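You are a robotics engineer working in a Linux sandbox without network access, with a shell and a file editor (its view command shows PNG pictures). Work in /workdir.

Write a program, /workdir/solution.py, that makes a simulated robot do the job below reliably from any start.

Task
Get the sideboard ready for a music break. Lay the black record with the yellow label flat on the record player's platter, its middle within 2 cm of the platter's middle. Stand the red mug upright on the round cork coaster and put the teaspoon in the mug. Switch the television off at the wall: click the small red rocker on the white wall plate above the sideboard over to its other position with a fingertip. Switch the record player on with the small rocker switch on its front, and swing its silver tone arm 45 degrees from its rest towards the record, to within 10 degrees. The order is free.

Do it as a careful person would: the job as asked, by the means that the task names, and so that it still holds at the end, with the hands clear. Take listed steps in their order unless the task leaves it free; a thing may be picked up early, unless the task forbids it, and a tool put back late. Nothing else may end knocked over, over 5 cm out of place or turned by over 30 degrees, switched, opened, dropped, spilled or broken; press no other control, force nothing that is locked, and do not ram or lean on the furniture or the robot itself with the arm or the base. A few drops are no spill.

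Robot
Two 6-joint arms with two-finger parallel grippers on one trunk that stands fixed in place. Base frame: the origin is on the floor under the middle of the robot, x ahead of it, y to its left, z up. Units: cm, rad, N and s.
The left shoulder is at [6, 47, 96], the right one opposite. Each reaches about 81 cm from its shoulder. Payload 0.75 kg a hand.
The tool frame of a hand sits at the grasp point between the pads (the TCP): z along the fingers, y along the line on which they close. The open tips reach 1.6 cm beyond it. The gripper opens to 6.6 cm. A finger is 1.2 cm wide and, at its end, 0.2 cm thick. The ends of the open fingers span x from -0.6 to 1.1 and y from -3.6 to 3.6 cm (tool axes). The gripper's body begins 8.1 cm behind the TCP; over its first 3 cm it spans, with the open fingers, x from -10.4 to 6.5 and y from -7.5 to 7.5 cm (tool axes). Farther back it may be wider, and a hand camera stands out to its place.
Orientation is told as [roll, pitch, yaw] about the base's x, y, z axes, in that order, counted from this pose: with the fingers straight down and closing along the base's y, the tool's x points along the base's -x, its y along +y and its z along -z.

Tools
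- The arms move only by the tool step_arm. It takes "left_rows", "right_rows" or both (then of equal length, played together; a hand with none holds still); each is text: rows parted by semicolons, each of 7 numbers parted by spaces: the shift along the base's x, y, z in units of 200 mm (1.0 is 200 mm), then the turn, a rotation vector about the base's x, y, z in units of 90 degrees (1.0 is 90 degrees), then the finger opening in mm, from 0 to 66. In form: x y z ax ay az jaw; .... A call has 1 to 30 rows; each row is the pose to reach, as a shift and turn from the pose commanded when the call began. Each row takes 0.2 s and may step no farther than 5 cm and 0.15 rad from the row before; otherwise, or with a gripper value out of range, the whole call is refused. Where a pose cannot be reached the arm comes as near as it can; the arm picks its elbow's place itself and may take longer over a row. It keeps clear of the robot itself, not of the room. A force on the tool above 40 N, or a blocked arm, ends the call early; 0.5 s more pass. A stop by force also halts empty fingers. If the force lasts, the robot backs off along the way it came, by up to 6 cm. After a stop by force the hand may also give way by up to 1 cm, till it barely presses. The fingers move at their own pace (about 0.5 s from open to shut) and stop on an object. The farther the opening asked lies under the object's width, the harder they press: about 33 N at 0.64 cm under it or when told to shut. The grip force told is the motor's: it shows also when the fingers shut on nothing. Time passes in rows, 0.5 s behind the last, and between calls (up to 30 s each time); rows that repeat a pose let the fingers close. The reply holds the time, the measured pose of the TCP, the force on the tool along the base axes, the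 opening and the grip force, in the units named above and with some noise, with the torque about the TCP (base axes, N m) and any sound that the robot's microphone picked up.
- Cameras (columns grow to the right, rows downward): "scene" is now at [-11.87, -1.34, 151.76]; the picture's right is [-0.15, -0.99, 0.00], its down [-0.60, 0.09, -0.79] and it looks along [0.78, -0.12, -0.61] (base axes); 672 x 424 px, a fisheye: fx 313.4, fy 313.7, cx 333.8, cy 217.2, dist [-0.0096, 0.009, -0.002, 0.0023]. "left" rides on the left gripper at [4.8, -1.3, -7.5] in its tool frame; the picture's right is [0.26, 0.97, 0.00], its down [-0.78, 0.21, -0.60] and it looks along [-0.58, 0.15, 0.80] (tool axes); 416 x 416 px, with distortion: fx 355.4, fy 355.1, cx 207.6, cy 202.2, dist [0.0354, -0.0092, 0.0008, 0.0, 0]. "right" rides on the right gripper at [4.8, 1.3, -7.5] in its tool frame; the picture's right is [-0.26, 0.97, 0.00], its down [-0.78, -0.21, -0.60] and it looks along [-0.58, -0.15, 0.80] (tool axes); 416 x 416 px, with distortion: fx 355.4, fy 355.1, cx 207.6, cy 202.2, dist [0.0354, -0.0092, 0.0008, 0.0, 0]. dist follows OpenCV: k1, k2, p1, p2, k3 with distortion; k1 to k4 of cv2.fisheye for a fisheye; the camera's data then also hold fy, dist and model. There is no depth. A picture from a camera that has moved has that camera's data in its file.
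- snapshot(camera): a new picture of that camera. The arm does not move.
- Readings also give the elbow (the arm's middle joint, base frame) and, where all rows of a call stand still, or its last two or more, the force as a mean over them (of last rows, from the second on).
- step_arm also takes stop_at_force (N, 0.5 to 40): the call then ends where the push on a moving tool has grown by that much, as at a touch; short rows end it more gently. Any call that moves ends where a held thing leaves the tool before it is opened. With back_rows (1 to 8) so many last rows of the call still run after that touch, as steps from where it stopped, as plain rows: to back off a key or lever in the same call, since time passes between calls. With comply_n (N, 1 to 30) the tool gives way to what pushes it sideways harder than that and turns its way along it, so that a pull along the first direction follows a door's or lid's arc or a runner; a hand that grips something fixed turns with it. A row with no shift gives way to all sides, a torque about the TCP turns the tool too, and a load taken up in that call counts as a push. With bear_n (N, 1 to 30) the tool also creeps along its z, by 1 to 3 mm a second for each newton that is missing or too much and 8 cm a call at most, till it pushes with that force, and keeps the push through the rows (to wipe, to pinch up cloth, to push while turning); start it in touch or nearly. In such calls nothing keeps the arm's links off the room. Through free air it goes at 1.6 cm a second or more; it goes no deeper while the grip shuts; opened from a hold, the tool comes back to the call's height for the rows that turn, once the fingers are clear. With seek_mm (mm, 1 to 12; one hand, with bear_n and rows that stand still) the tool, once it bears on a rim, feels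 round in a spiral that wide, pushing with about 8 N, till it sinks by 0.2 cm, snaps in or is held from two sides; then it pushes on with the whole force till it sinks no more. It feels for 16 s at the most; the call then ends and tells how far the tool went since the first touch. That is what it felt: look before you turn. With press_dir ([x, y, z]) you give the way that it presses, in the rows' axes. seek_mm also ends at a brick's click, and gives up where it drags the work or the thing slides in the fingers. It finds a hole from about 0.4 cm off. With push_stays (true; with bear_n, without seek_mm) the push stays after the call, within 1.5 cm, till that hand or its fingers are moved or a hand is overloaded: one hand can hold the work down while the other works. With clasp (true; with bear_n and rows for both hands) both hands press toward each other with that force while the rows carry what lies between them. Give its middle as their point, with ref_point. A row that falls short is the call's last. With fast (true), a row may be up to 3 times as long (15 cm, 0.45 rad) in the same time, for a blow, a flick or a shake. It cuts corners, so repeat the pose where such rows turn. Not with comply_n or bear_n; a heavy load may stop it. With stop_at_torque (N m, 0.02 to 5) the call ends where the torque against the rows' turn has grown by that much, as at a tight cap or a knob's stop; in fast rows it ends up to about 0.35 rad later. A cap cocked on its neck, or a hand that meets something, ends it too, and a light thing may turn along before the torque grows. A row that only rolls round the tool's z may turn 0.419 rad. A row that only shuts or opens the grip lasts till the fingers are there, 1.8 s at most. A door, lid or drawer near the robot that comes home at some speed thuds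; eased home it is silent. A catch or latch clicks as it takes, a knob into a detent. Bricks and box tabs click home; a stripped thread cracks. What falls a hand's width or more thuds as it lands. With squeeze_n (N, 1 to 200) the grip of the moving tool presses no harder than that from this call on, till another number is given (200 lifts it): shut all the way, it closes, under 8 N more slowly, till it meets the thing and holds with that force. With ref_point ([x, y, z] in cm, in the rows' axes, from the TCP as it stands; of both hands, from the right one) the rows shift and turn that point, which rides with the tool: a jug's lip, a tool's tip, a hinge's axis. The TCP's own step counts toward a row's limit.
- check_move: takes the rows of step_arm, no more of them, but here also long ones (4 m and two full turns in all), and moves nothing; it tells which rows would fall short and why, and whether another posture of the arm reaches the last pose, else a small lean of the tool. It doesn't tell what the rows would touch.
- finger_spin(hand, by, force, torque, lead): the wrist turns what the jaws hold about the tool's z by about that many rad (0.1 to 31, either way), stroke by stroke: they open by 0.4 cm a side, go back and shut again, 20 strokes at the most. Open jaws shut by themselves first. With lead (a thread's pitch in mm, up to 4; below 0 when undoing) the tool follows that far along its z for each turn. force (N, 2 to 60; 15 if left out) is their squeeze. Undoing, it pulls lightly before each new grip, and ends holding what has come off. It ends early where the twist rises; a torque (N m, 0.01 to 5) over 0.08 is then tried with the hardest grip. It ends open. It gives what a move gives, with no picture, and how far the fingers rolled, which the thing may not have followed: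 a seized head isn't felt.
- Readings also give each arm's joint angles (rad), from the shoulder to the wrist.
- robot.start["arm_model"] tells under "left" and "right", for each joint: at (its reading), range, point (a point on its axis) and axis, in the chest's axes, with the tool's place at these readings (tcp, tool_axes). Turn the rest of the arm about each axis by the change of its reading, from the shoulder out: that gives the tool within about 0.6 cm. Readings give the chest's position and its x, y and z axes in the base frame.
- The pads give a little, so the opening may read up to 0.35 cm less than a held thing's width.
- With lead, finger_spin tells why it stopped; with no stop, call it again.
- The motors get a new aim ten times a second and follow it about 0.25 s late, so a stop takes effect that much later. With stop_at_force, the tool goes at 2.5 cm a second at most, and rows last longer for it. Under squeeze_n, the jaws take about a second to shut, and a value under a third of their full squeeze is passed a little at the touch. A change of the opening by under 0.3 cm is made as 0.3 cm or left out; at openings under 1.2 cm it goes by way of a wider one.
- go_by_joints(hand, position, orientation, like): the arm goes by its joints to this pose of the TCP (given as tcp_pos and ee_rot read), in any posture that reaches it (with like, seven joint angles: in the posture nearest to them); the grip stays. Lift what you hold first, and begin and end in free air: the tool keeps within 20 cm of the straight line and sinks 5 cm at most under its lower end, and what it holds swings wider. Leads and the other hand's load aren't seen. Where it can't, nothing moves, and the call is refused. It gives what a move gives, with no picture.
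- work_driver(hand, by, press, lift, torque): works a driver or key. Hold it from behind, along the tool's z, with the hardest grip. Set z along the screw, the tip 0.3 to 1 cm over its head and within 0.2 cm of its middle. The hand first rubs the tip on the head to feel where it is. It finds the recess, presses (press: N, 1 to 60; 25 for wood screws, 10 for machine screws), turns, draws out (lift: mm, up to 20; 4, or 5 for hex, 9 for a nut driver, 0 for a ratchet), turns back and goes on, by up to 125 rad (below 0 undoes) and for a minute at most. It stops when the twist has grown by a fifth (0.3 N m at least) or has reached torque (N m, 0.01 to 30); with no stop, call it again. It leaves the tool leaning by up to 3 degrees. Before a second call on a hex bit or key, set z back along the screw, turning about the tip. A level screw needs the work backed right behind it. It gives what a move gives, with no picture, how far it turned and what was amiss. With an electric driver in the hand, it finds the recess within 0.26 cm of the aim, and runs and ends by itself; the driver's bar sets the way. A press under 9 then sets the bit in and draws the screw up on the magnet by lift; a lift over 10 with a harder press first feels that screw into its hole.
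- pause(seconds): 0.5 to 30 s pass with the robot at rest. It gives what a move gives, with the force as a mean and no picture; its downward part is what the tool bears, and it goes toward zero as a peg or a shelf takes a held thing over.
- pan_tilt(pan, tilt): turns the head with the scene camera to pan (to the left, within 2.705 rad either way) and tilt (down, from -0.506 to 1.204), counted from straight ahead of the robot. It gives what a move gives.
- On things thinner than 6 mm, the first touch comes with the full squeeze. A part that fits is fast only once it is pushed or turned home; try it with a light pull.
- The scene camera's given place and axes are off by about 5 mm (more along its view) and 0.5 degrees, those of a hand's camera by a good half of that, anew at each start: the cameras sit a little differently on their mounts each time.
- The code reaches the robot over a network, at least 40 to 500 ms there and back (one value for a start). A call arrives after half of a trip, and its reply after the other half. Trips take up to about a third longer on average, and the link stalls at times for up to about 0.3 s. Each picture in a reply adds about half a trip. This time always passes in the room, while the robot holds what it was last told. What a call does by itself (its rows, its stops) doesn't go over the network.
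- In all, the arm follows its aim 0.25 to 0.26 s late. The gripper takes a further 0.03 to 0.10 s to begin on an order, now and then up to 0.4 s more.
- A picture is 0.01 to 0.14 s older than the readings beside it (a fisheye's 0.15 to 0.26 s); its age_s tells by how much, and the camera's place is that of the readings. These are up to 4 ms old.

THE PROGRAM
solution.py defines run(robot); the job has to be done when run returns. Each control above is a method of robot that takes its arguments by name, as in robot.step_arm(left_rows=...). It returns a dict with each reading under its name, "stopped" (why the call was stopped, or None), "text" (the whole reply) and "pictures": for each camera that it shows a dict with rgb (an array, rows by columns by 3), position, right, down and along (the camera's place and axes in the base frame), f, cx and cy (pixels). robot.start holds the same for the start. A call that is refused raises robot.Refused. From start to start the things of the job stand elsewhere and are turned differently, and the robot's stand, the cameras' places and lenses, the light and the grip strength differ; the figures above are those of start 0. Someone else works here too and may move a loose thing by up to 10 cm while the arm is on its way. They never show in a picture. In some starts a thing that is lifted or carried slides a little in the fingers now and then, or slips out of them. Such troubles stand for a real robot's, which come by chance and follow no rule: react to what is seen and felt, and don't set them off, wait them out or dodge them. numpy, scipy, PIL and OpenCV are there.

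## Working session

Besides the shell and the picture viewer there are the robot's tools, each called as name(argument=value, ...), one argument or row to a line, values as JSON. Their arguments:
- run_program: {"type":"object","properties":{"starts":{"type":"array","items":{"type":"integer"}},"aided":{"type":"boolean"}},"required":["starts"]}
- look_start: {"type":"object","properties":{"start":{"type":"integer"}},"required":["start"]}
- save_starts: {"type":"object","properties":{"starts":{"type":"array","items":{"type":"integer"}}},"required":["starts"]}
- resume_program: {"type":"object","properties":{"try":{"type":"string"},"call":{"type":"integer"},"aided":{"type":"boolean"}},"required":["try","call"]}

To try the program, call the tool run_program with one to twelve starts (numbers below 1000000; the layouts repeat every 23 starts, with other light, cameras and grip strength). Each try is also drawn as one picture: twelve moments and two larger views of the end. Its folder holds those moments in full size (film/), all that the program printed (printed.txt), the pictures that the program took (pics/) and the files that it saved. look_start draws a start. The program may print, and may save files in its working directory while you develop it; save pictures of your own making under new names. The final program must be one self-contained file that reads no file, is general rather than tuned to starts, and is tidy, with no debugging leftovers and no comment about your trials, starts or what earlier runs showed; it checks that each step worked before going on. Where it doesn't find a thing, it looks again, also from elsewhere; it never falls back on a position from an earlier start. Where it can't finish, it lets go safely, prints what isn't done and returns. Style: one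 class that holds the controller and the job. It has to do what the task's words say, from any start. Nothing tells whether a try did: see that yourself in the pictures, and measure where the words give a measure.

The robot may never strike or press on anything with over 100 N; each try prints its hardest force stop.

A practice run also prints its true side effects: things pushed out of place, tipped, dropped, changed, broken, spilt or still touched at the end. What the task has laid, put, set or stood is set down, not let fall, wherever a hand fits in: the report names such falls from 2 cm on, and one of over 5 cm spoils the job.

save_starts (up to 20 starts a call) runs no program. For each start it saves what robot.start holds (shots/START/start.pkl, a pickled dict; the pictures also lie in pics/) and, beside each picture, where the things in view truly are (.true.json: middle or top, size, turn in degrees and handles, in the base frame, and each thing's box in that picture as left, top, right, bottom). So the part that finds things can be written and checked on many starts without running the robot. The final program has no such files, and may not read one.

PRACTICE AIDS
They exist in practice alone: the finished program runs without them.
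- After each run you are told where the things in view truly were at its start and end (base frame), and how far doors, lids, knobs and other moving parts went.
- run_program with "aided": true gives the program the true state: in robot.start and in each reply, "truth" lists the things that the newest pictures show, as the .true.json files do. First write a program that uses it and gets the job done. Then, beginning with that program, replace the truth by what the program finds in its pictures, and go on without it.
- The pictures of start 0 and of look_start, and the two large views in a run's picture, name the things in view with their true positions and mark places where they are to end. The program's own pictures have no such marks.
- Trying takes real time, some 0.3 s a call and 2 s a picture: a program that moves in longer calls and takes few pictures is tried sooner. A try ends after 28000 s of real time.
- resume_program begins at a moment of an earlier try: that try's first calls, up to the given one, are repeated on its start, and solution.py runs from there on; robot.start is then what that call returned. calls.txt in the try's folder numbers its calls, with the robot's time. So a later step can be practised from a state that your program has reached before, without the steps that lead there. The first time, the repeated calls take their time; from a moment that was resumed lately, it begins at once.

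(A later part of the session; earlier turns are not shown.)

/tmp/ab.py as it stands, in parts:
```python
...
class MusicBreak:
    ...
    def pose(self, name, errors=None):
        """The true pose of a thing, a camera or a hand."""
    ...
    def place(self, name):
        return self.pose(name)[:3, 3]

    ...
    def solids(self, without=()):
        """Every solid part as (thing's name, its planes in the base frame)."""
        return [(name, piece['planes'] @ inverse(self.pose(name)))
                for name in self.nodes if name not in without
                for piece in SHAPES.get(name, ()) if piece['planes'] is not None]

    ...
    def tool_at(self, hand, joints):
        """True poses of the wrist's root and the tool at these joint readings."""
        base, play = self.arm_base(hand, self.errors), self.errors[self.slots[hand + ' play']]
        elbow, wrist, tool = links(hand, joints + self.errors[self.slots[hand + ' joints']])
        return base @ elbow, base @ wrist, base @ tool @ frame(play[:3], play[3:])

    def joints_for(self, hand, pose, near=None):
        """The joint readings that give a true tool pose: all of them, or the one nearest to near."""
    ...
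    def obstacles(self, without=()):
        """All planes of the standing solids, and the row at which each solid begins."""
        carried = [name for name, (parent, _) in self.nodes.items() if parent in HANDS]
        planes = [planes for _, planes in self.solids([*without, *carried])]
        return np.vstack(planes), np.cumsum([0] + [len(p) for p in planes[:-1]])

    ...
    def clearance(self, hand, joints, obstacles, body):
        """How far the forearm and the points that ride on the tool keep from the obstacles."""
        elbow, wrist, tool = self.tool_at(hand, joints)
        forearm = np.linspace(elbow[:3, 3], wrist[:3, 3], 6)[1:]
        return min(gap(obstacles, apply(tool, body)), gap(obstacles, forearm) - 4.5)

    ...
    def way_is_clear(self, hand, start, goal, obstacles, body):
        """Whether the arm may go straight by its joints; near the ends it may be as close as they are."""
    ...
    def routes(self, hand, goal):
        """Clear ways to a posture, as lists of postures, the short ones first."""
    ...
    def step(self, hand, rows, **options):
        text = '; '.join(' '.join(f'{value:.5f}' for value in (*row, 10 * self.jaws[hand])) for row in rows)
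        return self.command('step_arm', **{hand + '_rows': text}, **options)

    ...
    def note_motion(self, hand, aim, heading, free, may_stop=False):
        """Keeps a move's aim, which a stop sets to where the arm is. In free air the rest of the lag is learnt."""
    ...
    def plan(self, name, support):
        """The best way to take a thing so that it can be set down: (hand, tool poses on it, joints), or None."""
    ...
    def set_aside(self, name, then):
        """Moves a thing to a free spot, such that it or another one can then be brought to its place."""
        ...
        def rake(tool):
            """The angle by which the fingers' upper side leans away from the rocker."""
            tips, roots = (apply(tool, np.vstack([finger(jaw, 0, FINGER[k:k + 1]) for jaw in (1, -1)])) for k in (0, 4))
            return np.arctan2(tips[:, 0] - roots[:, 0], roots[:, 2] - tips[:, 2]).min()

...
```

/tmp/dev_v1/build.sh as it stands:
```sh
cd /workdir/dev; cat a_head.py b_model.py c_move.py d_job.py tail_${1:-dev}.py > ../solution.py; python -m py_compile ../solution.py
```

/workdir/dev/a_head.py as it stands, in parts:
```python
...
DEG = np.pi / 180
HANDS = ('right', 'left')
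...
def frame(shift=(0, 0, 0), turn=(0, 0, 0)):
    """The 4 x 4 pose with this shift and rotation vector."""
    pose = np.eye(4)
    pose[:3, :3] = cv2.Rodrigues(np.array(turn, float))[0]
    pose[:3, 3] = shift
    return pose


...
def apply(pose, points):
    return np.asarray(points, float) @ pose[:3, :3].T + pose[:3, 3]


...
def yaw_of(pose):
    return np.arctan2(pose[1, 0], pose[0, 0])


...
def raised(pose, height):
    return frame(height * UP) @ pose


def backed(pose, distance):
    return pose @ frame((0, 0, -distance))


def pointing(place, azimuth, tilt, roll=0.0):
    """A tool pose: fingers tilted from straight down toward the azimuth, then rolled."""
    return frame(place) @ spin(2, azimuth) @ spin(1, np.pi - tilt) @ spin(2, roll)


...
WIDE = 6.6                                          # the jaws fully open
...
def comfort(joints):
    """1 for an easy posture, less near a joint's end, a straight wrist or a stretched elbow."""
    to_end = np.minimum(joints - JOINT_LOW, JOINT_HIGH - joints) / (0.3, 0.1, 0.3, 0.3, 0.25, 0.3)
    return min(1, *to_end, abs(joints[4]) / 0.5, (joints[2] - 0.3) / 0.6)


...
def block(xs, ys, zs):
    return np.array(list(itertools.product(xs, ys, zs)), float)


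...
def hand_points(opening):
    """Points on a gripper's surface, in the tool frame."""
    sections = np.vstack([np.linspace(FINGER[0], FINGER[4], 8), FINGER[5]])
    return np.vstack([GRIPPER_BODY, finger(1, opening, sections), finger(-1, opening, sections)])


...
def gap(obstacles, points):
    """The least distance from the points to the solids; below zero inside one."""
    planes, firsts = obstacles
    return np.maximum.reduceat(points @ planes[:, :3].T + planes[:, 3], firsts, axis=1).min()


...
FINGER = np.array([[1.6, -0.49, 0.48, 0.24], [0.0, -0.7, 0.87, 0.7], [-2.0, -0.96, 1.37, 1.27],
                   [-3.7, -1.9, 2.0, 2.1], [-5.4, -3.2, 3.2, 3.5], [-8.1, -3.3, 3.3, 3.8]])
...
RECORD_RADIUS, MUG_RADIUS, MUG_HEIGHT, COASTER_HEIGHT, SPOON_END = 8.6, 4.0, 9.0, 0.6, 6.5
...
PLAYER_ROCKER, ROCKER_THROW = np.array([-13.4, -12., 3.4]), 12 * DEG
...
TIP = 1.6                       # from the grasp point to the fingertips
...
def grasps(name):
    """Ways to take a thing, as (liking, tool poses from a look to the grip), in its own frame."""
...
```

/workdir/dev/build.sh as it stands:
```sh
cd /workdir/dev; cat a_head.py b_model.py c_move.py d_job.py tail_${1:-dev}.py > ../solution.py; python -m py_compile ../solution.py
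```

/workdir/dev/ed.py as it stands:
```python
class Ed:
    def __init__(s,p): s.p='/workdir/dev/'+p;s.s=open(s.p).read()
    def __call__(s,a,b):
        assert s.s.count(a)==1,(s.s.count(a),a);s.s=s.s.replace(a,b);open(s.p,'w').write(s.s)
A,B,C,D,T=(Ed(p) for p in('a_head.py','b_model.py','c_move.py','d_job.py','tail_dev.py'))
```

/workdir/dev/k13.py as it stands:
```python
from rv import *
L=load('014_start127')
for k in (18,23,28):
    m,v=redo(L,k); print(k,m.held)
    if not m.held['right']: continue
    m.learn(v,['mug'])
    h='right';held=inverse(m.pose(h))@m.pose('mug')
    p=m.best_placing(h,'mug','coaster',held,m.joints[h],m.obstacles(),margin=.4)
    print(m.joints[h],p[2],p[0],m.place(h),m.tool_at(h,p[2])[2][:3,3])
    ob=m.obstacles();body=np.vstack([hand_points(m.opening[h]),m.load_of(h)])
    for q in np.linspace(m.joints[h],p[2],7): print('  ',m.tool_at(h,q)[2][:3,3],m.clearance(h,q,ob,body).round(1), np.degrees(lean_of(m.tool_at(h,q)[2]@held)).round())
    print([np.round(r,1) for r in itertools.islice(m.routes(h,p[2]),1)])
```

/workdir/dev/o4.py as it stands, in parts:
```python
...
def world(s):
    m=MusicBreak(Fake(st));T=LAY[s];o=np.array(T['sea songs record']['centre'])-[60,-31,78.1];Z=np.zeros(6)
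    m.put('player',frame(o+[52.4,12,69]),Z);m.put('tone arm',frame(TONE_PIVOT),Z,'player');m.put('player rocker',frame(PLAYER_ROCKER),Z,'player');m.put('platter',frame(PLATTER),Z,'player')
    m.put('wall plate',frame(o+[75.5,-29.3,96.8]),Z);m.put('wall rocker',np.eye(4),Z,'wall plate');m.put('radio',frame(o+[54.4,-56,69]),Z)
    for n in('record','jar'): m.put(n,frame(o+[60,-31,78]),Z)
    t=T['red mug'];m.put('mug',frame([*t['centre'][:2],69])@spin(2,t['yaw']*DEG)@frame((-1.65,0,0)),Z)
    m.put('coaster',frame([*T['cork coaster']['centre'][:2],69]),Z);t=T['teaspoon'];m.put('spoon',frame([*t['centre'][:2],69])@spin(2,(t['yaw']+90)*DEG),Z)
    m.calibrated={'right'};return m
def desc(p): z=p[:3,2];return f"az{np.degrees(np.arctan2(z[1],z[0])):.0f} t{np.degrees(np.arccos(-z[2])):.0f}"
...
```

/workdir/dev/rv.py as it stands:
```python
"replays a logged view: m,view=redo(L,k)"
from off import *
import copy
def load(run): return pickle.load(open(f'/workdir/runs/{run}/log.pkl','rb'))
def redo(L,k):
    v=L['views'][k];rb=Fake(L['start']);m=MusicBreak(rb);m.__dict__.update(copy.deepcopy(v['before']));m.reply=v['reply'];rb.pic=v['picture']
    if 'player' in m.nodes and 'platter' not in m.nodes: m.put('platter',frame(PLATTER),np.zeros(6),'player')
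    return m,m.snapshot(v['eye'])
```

```bash
cd /workdir/dev; export OMP_NUM_THREADS=1 OPENBLAS_NUM_THREADS=1; cat > x4.py <<'E'
from ed import *
A('''    sections = np.vstack([np.linspace(FINGER[0], FINGER[4], 8), FINGER[5]])
''','''    sections = np.vstack([FINGER, (FINGER[1:] + FINGER[:-1]) / 2])
''')
E
python x4.py; cat > k14.py <<'E'
from o4 import *
for s in (0,2,17):
  m=world(s);ob=m.obstacles(['player rocker']);body=hand_points(0)
  print('layout',s)
  for az,t,roll in itertools.product((0,),(35,38,40,45,50),(0,180)):
    tool=pointing((0,0,0),az*DEG,t*DEG,roll*DEG);p=backed(frame(m.place('player rocker')+(-.7,0,-1))@tool,1.6);o=[]
    for h in HANDS:
        for q in m.joints_for(h,p):
            e,w,T=m.tool_at(h,q);fa=np.linspace(e[:3,3],w[:3,3],6)[1:]
            q0=m.joints_for(h,raised(backed(frame((-1.8,0,0))@p,2),2),q)
            o.append(f"{h[0]} q4 {q[4]:.2f} c{comfort(q):.2f}/{comfort(q0) if q0 is not None else -9:.2f} b{gap(ob,apply(T,body[body[:,2]<-1])):.1f} f{gap(ob,fa)-4.5:.1f}")
    print(az,t,roll,' | '.join(o))
E
python k14.py
```

```text
layout 0
0 35 0 r q4 0.80 c1.00/1.00 b2.4 f2.4 | r q4 -0.80 c1.00/1.00 b2.4 f2.4 | l q4 0.80 c1.00/1.00 b2.4 f2.4 | l q4 -0.80 c1.00/1.00 b2.4 f2.4
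0 35 180 r q4 0.80 c1.00/1.00 b1.5 f2.4 | r q4 -0.80 c1.00/1.00 b1.5 f2.4 | l q4 0.80 c1.00/1.00 b1.5 f2.4 | l q4 -0.80 c1.00/1.00 b1.5 f2.4
0 38 0 r q4 0.81 c1.00/1.00 b2.6 f1.5 | r q4 -0.81 c1.00/1.00 b2.6 f1.5 | l q4 0.81 c1.00/1.00 b2.6 f1.5 | l q4 -0.81 c1.00/1.00 b2.6 f1.5
0 38 180 r q4 0.81 c1.00/1.00 b1.2 f1.5 | r q4 -0.81 c1.00/1.00 b1.2 f1.5 | l q4 0.81 c1.00/1.00 b1.2 f1.5 | l q4 -0.81 c1.00/1.00 b1.2 f1.5
0 40 0 r q4 0.81 c1.00/1.00 b2.7 f0.9 | r q4 -0.81 c1.00/1.00 b2.7 f0.9 | l q4 0.81 c1.00/1.00 b2.7 f0.9 | l q4 -0.81 c1.00/1.00 b2.7 f0.9
0 40 180 r q4 0.81 c1.00/1.00 b1.0 f0.9 | r q4 -0.81 c1.00/1.00 b1.0 f0.9 | l q4 0.81 c1.00/1.00 b1.0 f0.9 | l q4 -0.81 c1.00/1.00 b1.0 f0.9
0 45 0 r q4 0.85 c1.00/1.00 b1.2 f-0.5 | r q4 -0.85 c1.00/1.00 b1.2 f-0.5 | l q4 0.85 c1.00/1.00 b1.2 f-0.5 | l q4 -0.85 c1.00/1.00 b1.2 f-0.5
0 45 180 r q4 0.85 c1.00/1.00 b0.6 f-0.5 | r q4 -0.85 c1.00/1.00 b0.6 f-0.5 | l q4 0.85 c1.00/1.00 b0.6 f-0.5 | l q4 -0.85 c1.00/1.00 b0.6 f-0.5
0 50 0 r q4 0.89 c1.00/1.00 b-0.5 f-1.7 | r q4 -0.89 c1.00/1.00 b-0.5 f-1.7 | l q4 0.89 c1.00/1.00 b-0.5 f-1.7 | l q4 -0.89 c1.00/1.00 b-0.5 f-1.7
0 50 180 r q4 0.89 c1.00/1.00 b-0.5 f-1.7 | r q4 -0.89 c1.00/1.00 b-0.5 f-1.7 | l q4 0.89 c1.00/1.00 b-0.5 f-1.7 | l q4 -0.89 c1.00/1.00 b-0.5 f-1.7
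layout 2
0 35 0 l q4 0.48 c0.96/1.00 b2.4 f2.4 | l q4 -0.48 c0.96/1.00 b2.4 f2.4
0 35 180 l q4 0.48 c0.96/1.00 b1.5 f2.4 | l q4 -0.48 c0.96/1.00 b1.5 f2.4
0 38 0 l q4 0.53 c1.00/1.00 b2.6 f1.5 | l q4 -0.53 c1.00/1.00 b2.6 f1.5
0 38 180 l q4 0.53 c1.00/1.00 b1.2 f1.5 | l q4 -0.53 c1.00/1.00 b1.2 f1.5
0 40 0 l q4 0.57 c1.00/1.00 b2.7 f0.9 | l q4 -0.57 c1.00/1.00 b2.7 f0.9
0 40 180 l q4 0.57 c1.00/1.00 b1.0 f0.9 | l q4 -0.57 c1.00/1.00 b1.0 f0.9
0 45 0 l q4 0.67 c1.00/1.00 b1.2 f-0.5 | l q4 -0.67 c1.00/1.00 b1.2 f-0.5
0 45 180 l q4 0.67 c1.00/1.00 b0.6 f-0.5 | l q4 -0.67 c1.00/1.00 b0.6 f-0.5
0 50 0 l q4 0.78 c0.67/0.86 b-0.5 f-1.7 | l q4 -0.78 c1.00/1.00 b-0.5 f-1.7
0 50 180 l q4 0.78 c1.00/1.00 b-0.5 f-1.7 | l q4 -0.78 c0.67/0.86 b-0.5 f-1.7
layout 17
0 35 0 r q4 0.95 c1.00/1.00 b2.4 f2.4 | r q4 -0.95 c1.00/1.00 b2.4 f2.4 | l q4 0.69 c1.00/1.00 b2.4 f2.4 | l q4 -0.69 c1.00/1.00 b2.4 f2.4
0 35 180 r q4 0.95 c1.00/1.00 b1.5 f2.4 | r q4 -0.95 c1.00/1.00 b1.5 f2.4 | l q4 0.69 c1.00/1.00 b1.5 f2.4 | l q4 -0.69 c1.00/1.00 b1.5 f2.4
0 38 0 r q4 0.95 c1.00/1.00 b2.6 f1.5 | r q4 -0.95 c1.00/1.00 b2.6 f1.5 | l q4 0.70 c1.00/1.00 b2.6 f1.5 | l q4 -0.70 c1.00/1.00 b2.6 f1.5
0 38 180 r q4 0.95 c1.00/1.00 b1.2 f1.5 | r q4 -0.95 c1.00/1.00 b1.2 f1.5 | l q4 0.70 c1.00/1.00 b1.2 f1.5 | l q4 -0.70 c1.00/1.00 b1.2 f1.5
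0 40 0 r q4 0.95 c1.00/1.00 b2.7 f0.9 | r q4 -0.95 c1.00/1.00 b2.7 f0.9 | l q4 0.72 c1.00/1.00 b2.7 f0.9 | l q4 -0.72 c1.00/1.00 b2.7 f0.9
0 40 180 r q4 0.95 c1.00/1.00 b1.0 f0.9 | r q4 -0.95 c1.00/1.00 b1.0 f0.9 | l q4 0.72 c1.00/1.00 b1.0 f0.9 | l q4 -0.72 c1.00/1.00 b1.0 f0.9
0 45 0 r q4 0.96 c0.87/1.00 b1.2 f-0.5 | r q4 -0.96 c0.87/1.00 b1.2 f-0.5 | l q4 0.76 c1.00/1.00 b1.2 f-0.5 | l q4 -0.76 c1.00/1.00 b1.2 f-0.5
0 45 180 r q4 0.96 c0.87/1.00 b0.6 f-0.5 | r q4 -0.96 c0.87/1.00 b0.6 f-0.5 | l q4 0.76 c1.00/1.00 b0.6 f-0.5 | l q4 -0.76 c1.00/1.00 b0.6 f-0.5
0 50 0 r q4 0.98 c0.66/1.00 b-0.5 f-1.7 | r q4 -0.98 c0.66/1.00 b-0.5 f-1.7 | l q4 0.82 c1.00/1.00 b-0.5 f-1.7 | l q4 -0.82 c1.00/1.00 b-0.5 f-1.7
0 50 180 r q4 0.98 c0.66/1.00 b-0.5 f-1.7 | r q4 -0.98 c0.66/1.00 b-0.5 f-1.7 | l q4 0.82 c1.00/1.00 b-0.5 f-1.7 | l q4 -0.82 c1.00/1.00 b-0.5 f-1.7
```

```bash
cd /workdir/dev; export OMP_NUM_THREADS=1 OPENBLAS_NUM_THREADS=1; cat > x4.py <<'E'
from ed import *
D("range(-45, 46, 15), range(35, 76, 5), (0, 90, 180, -90))]","range(-45, 46, 15), (35, 38, 45, 55, 65, 75), (0, 90, 180, -90))]")
D("8 * min(rake(tool), 25 * DEG)","20 * min(rake(tool), 24 * DEG)")
D("side * lean < -0.6 * ROCKER_THROW","side * lean < -0.75 * ROCKER_THROW")
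A('''        for tilt, roll in itertools.product(np.array([0, 12, 24, 36, -12, -24, -36]) * DEG, (0, np.pi)):
            grip = backed(pointing((2.4 - SPOON_END, 0, 0.5 * abs(np.sin(tilt)) - 0.1), 0, tilt, roll), TIP)
            yield -abs(tilt), [raised(backed(grip, 4), 1), raised(grip, 1.5), grip]
''','''        for inward, tilt, roll in itertools.product((2.4, 4, 6, 8), np.arange(-48, 49, 12) * DEG, (0, np.pi)):
            grip = backed(pointing((inward - SPOON_END, 0, 0.5 * abs(np.sin(tilt)) - 0.1), 0, tilt, roll), TIP)
            yield -abs(tilt) - 0.6 * inward, [raised(backed(grip, 4), 1), raised(grip, 1.5), grip]
''')
A("'spoon': (0.45, 1.6)","'spoon': (0.25, 1.6)")
C('''        if opening != self.jaws[hand]:
            self.jaws[hand] = opening
            self.step(hand, np.zeros((1, 6)), squeeze_n=squeeze)
''','''        """Opens or shuts the fingers; where a stop halts them, the hand has given way and they go on."""
        for _ in range(3 * (opening != self.jaws[hand])):
            self.jaws[hand] = opening
            if not self.step(hand, np.zeros((1, 6)), squeeze_n=squeeze)['stopped']:
                break
            self.note_motion(hand, self.aim[hand], self.heading[hand], free=False, may_stop=True)
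''')
C('''    def way_is_clear(self, hand, start, goal, obstacles, body):
        """Whether the arm may go straight by its joints; near the ends it may be as close as they are."""''',
'''    def way_is_clear(self, hand, start, goal, obstacles, body, margin):
        """Whether the arm may go straight by its joints; near the ends it may be as close as they are."""''')
C("np.minimum(3.0, np.minimum(*needed))","np.minimum(margin, np.minimum(*needed))")
C("def routes(self, hand, goal):","def routes(self, hand, goal, margin):")
C("self.clearance(hand, q, obstacles, body) > 3]","self.clearance(hand, q, obstacles, body) > margin]")
C("stops[a], stops[b], obstacles, body)","stops[a], stops[b], obstacles, body, margin)")
C('''            for route in itertools.islice(self.routes(hand, goal), 6):
''','''            for route in (route for margin in (3.0, 1.5) for route in itertools.islice(self.routes(hand, goal, margin), 5)):
''')
E
python x4.py; sed -i 's/m.routes(h,p\[2\])/m.routes(h,p[2],1.5)/' k13.py; python k13.py | grep -A3 '^\[a\|^\[\]'; python o4.py 0 1 2 6 17 | cut -c1-600; cat > k15.py <<'E'
from rv import *
import o4
L=load('014_start118')
m,v=redo(L,37)
t=time.time();print(m.plan('spoon','mug'),time.time()-t)
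m.survey=lambda:v
def carry(n,s):
    p=m.plan(n,s);print(n,s,m.place(s),p and (p[0],p[1][-1][:3,3],o4.desc(m.pose(n)@p[1][-1])));return p is not None
m.carry=carry
t=time.time();m.set_aside('spoon','spoon');print(time.time()-t)
E
python k15.py
```

```text
[array([[ 0.2, -0.1,  2.2, -0.1,  1. ,  0.5],
       [ 0.6,  0.8,  1. , -0. ,  1.2,  0. ],
       [ 0.6,  0.8,  1.1, -0. ,  1.1,  0. ]])]
23 {'right': 'mug', 'left': None}
--
[array([[ 0.2, -0.1,  2.2, -0.1,  1. ,  0.4],
       [ 0.5,  0.8,  1. , -0. ,  1.3, -0. ],
       [ 0.5,  0.9,  1. , -0. ,  1.1, -0. ]])]
28 {'right': 'mug', 'left': None}
--
[array([[ 0.2, -0.1,  2.2, -0.1,  1. ,  0.6],
       [ 0.6,  0.8,  1. , -0.1,  1.2, -0. ],
       [ 0.6,  0.9,  1. , -0.1,  1.1,  0. ]])]
0 | wall 10 [(11.2, 'r', 'az0 t75 x1.0 y0.0 like 9.3'), (11.4, 'r', 'az-15 t75 x1.0 y0.0 like 9.3')] | tone 40 [(2.1, 'l', (-45, 15, 0)), (2.1, 'l', (-30, 15, 0))] | play 32 [(5.3, 'r', 'az0 t35 x-0.0 y-0.6 like 4.1'), (5.3, 'r', 'az0 t35 x-0.0 y0.6 like 4.1')]
1 | wall 10 [(10.9, 'r', 'az30 t75 x1.0 y0.0 like 9.2'), (11.4, 'r', 'az-15 t75 x1.0 y0.0 like 9.3')] | tone 21 [(1.7, 'l', (-60, 30, 0)), (1.7, 'l', (-45, 30, 0))] | play 108 [(10.4, 'r', 'az0 t45 x-0.7 y0.0 like 9.0'), (10.4, 'r', 'az0 t45 x0.7 y0.0 like 9.0')]
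2 | wall 2 [(10.5, 'r', 'az15 t75 x-1.0 y0.0 like 9.3'), (11.0, 'r', 'az15 t75 x1.0 y0.0 like 9.3')] | tone 68 [(2.1, 'l', (-30, 15, 0)), (2.1, 'l', (-15, 15, 0))] | play 34 [(4.9, 'l', 'az0 t35 x-0.0 y-0.6 like 4.1'), (4.9, 'l', 'az0 t35 x-0.0 y0.6 like 4.1')]
6 | wall 8 [(10.6, 'r', 'az0 t65 x0.9 y0.0 like 9.3'), (10.7, 'r', 'az30 t75 x1.0 y0.0 like 9.2')] | tone 26 [(1.9, 'l', (-30, 30, 0)), (1.9, 'l', (-15, 30, 0))] | play 108 [(10.4, 'r', 'az0 t45 x-0.7 y0.0 like 9.0'), (10.4, 'r', 'az0 t45 x0.7 y0.0 like 9.0')]
17 | wall 9 [(11.3, 'r', 'az0 t75 x1.0 y0.0 like 9.3'), (11.4, 'r', 'az-15 t75 x1.0 y0.0 like 9.3')] | tone 49 [(2.1, 'l', (-30, 15, 0)), (2.1, 'l', (-15, 15, 0))] | play 47 [(5.3, 'r', 'az0 t35 x-0.0 y-0.6 like 4.1'), (5.3, 'r', 'az0 t35 x-0.0 y0.6 like 4.1')]
None 0.11391997337341309
spoon free spot [ 41.39 -11.3   69.  ] None
spoon free spot [ 41.39 -11.3   69.  ] None
spoon free spot [ 41.39 -15.3   69.  ] None
spoon free spot [ 41.39 -15.3   69.  ] None
spoon free spot [ 41.39 -15.3   69.  ] None
spoon free spot [ 41.39 -15.3   69.  ] None
spoon free spot [ 41.39 -15.3   69.  ] None
spoon free spot [ 41.39 -15.3   69.  ] None
spoon free spot [ 41.38 -19.3   69.  ] None
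spoon free spot [ 41.38 -19.3   69.  ] None
spoon free spot [ 41.38 -19.3   69.  ] None
spoon free spot [ 41.38 -19.3   69.  ] None
spoon free spot [ 41.38 -19.3   69.  ] None
spoon free spot [ 41.38 -19.3   69.  ] None
spoon free spot [ 41.38 -19.3   69.  ] None
spoon free spot [ 41.38 -19.3   69.  ] None
spoon free spot [ 41.38 -23.3   69.  ] None
spoon free spot [ 41.38 -23.3   69.  ] None
spoon free spot [ 41.38 -23.3   69.  ] None
spoon free spot [ 41.38 -23.3   69.  ] None
spoon free spot [ 41.38 -23.3   69.  ] None
spoon free spot [ 41.38 -23.3   69.  ] None
spoon free spot [ 41.38 -23.3   69.  ] None
spoon free spot [ 41.38 -23.3   69.  ] None
spoon free spot [ 45.38 -23.31  69.  ] None
spoon free spot [ 45.38 -23.31  69.  ] None
spoon free spot [ 45.38 -23.31  69.  ] None
spoon free spot [ 45.38 -23.31  69.  ] None
spoon free spot [ 45.38 -23.31  69.  ] None
spoon free spot [ 45.38 -23.31  69.  ] None
spoon free spot [ 45.38 -23.31  69.  ] None
spoon free spot [ 45.38 -23.31  69.  ] None
spoon free spot [ 41.38 -27.3   69.  ] None
spoon free spot [ 41.38 -27.3   69.  ] None
spoon free spot [ 41.38 -27.3   69.  ] None
spoon free spot [ 41.38 -27.3   69.  ] None
spoon free spot [ 41.38 -27.3   69.  ] None
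spoon free spot [ 41.38 -27.3   69.  ] None
spoon free spot [ 41.38 -27.3   69.  ] None
spoon free spot [ 41.38 -27.3   69.  ] NoneTraceback (most recent call last):
  File "/workdir/dev/k15.py", line 10, in <module>
    t=time.time();m.set_aside('spoon','spoon');print(time.time()-t)
                  ~~~~~~~~~~~^^^^^^^^^^^^^^^^^
  File "/tmp/ab.py", line 1245, in set_aside
    raise RuntimeError(f'neither arm can bring the {then} to the {GOES_TO[then]}')
RuntimeError: neither arm can bring the spoon to the mug
```

```bash
cd /workdir/dev; export OMP_NUM_THREADS=1 OPENBLAS_NUM_THREADS=1; python - <<'E'
from ed import *
A("block((-60, 19), (-70, 70), (0, 85))","block((-60, 18), (-70, 70), (0, 84))")
E
python o4.py 0 1 2 6 17 | sed 's/.*play/play/'; cat > k16.py <<'E'
from rv import *
import o4
L=load('014_start118')
m,v=redo(L,37)
print({n:m.place(n) for n in ('spoon','jar','radio','mug')},yaw_of(m.pose('spoon'))/DEG)
pose=m.pose('spoon');body=hand_points(3.2);body=body[body[:,2]<-.5]
for lik,st in grasps('spoon'):
    g=pose@st[-1]
    if st[-1][0,3]<-2: continue
    gaps={n:min(gap((p,[0]),apply(pose@s,body)) for s in st).round(1) for n,p in m.solids(['spoon'])[::-1] if n in('jar','radio')}
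    c=[round(comfort(q),1) for q in m.joints_for('right',g)]
    if min(gaps.values())>-1: print(st[-1][:3,3],o4.desc(g),gaps,c,[min(gap((p,[0]),apply(pose@st[0],hand_points(WIDE))) for n,p in m.solids(['spoon'])).round(1)])
E
python k16.py
```

```text
play 58 [(6.7, 'l', 'az0 t35 x-0.6 y0.0 like 5.4'), (7.0, 'r', 'az0 t35 x-0.6 y0.0 like 5.4')]
play 108 [(10.9, 'r', 'az0 t45 x-0.7 y0.0 like 9.0'), (10.9, 'r', 'az0 t45 x0.7 y0.0 like 9.0')]
play 50 [(6.1, 'l', 'az0 t38 x-0.0 y0.6 like 5.2'), (6.6, 'l', 'az0 t35 x-0.6 y0.0 like 5.4')]
play 108 [(10.9, 'r', 'az0 t45 x-0.7 y0.0 like 9.0'), (10.9, 'r', 'az0 t45 x0.7 y0.0 like 9.0')]
play 71 [(6.6, 'l', 'az0 t35 x-0.6 y0.0 like 5.4'), (7.0, 'r', 'az0 t35 x-0.6 y0.0 like 5.4')]
{'spoon': array([ 53.01, -34.66,  69.  ]), 'jar': array([ 59.97, -30.71,  78.34]), 'radio': array([ 55. , -56.5,  69. ]), 'mug': array([ 53.87, -11.54,  69.6 ])} -110.9269850256033
[-0.17  0.    1.57] az69 t12 {'radio': np.float64(-0.5), 'jar': np.float64(-0.2)} [1, np.float64(0.7)] [np.float64(-0.5)]
[1.5 0.  1.5] az-111 t0 {'radio': np.float64(-0.0), 'jar': np.float64(0.2)} [1] [np.float64(-0.0)]
```

```bash
cd /workdir/dev; sh build.sh
```

```text
(no output)
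```

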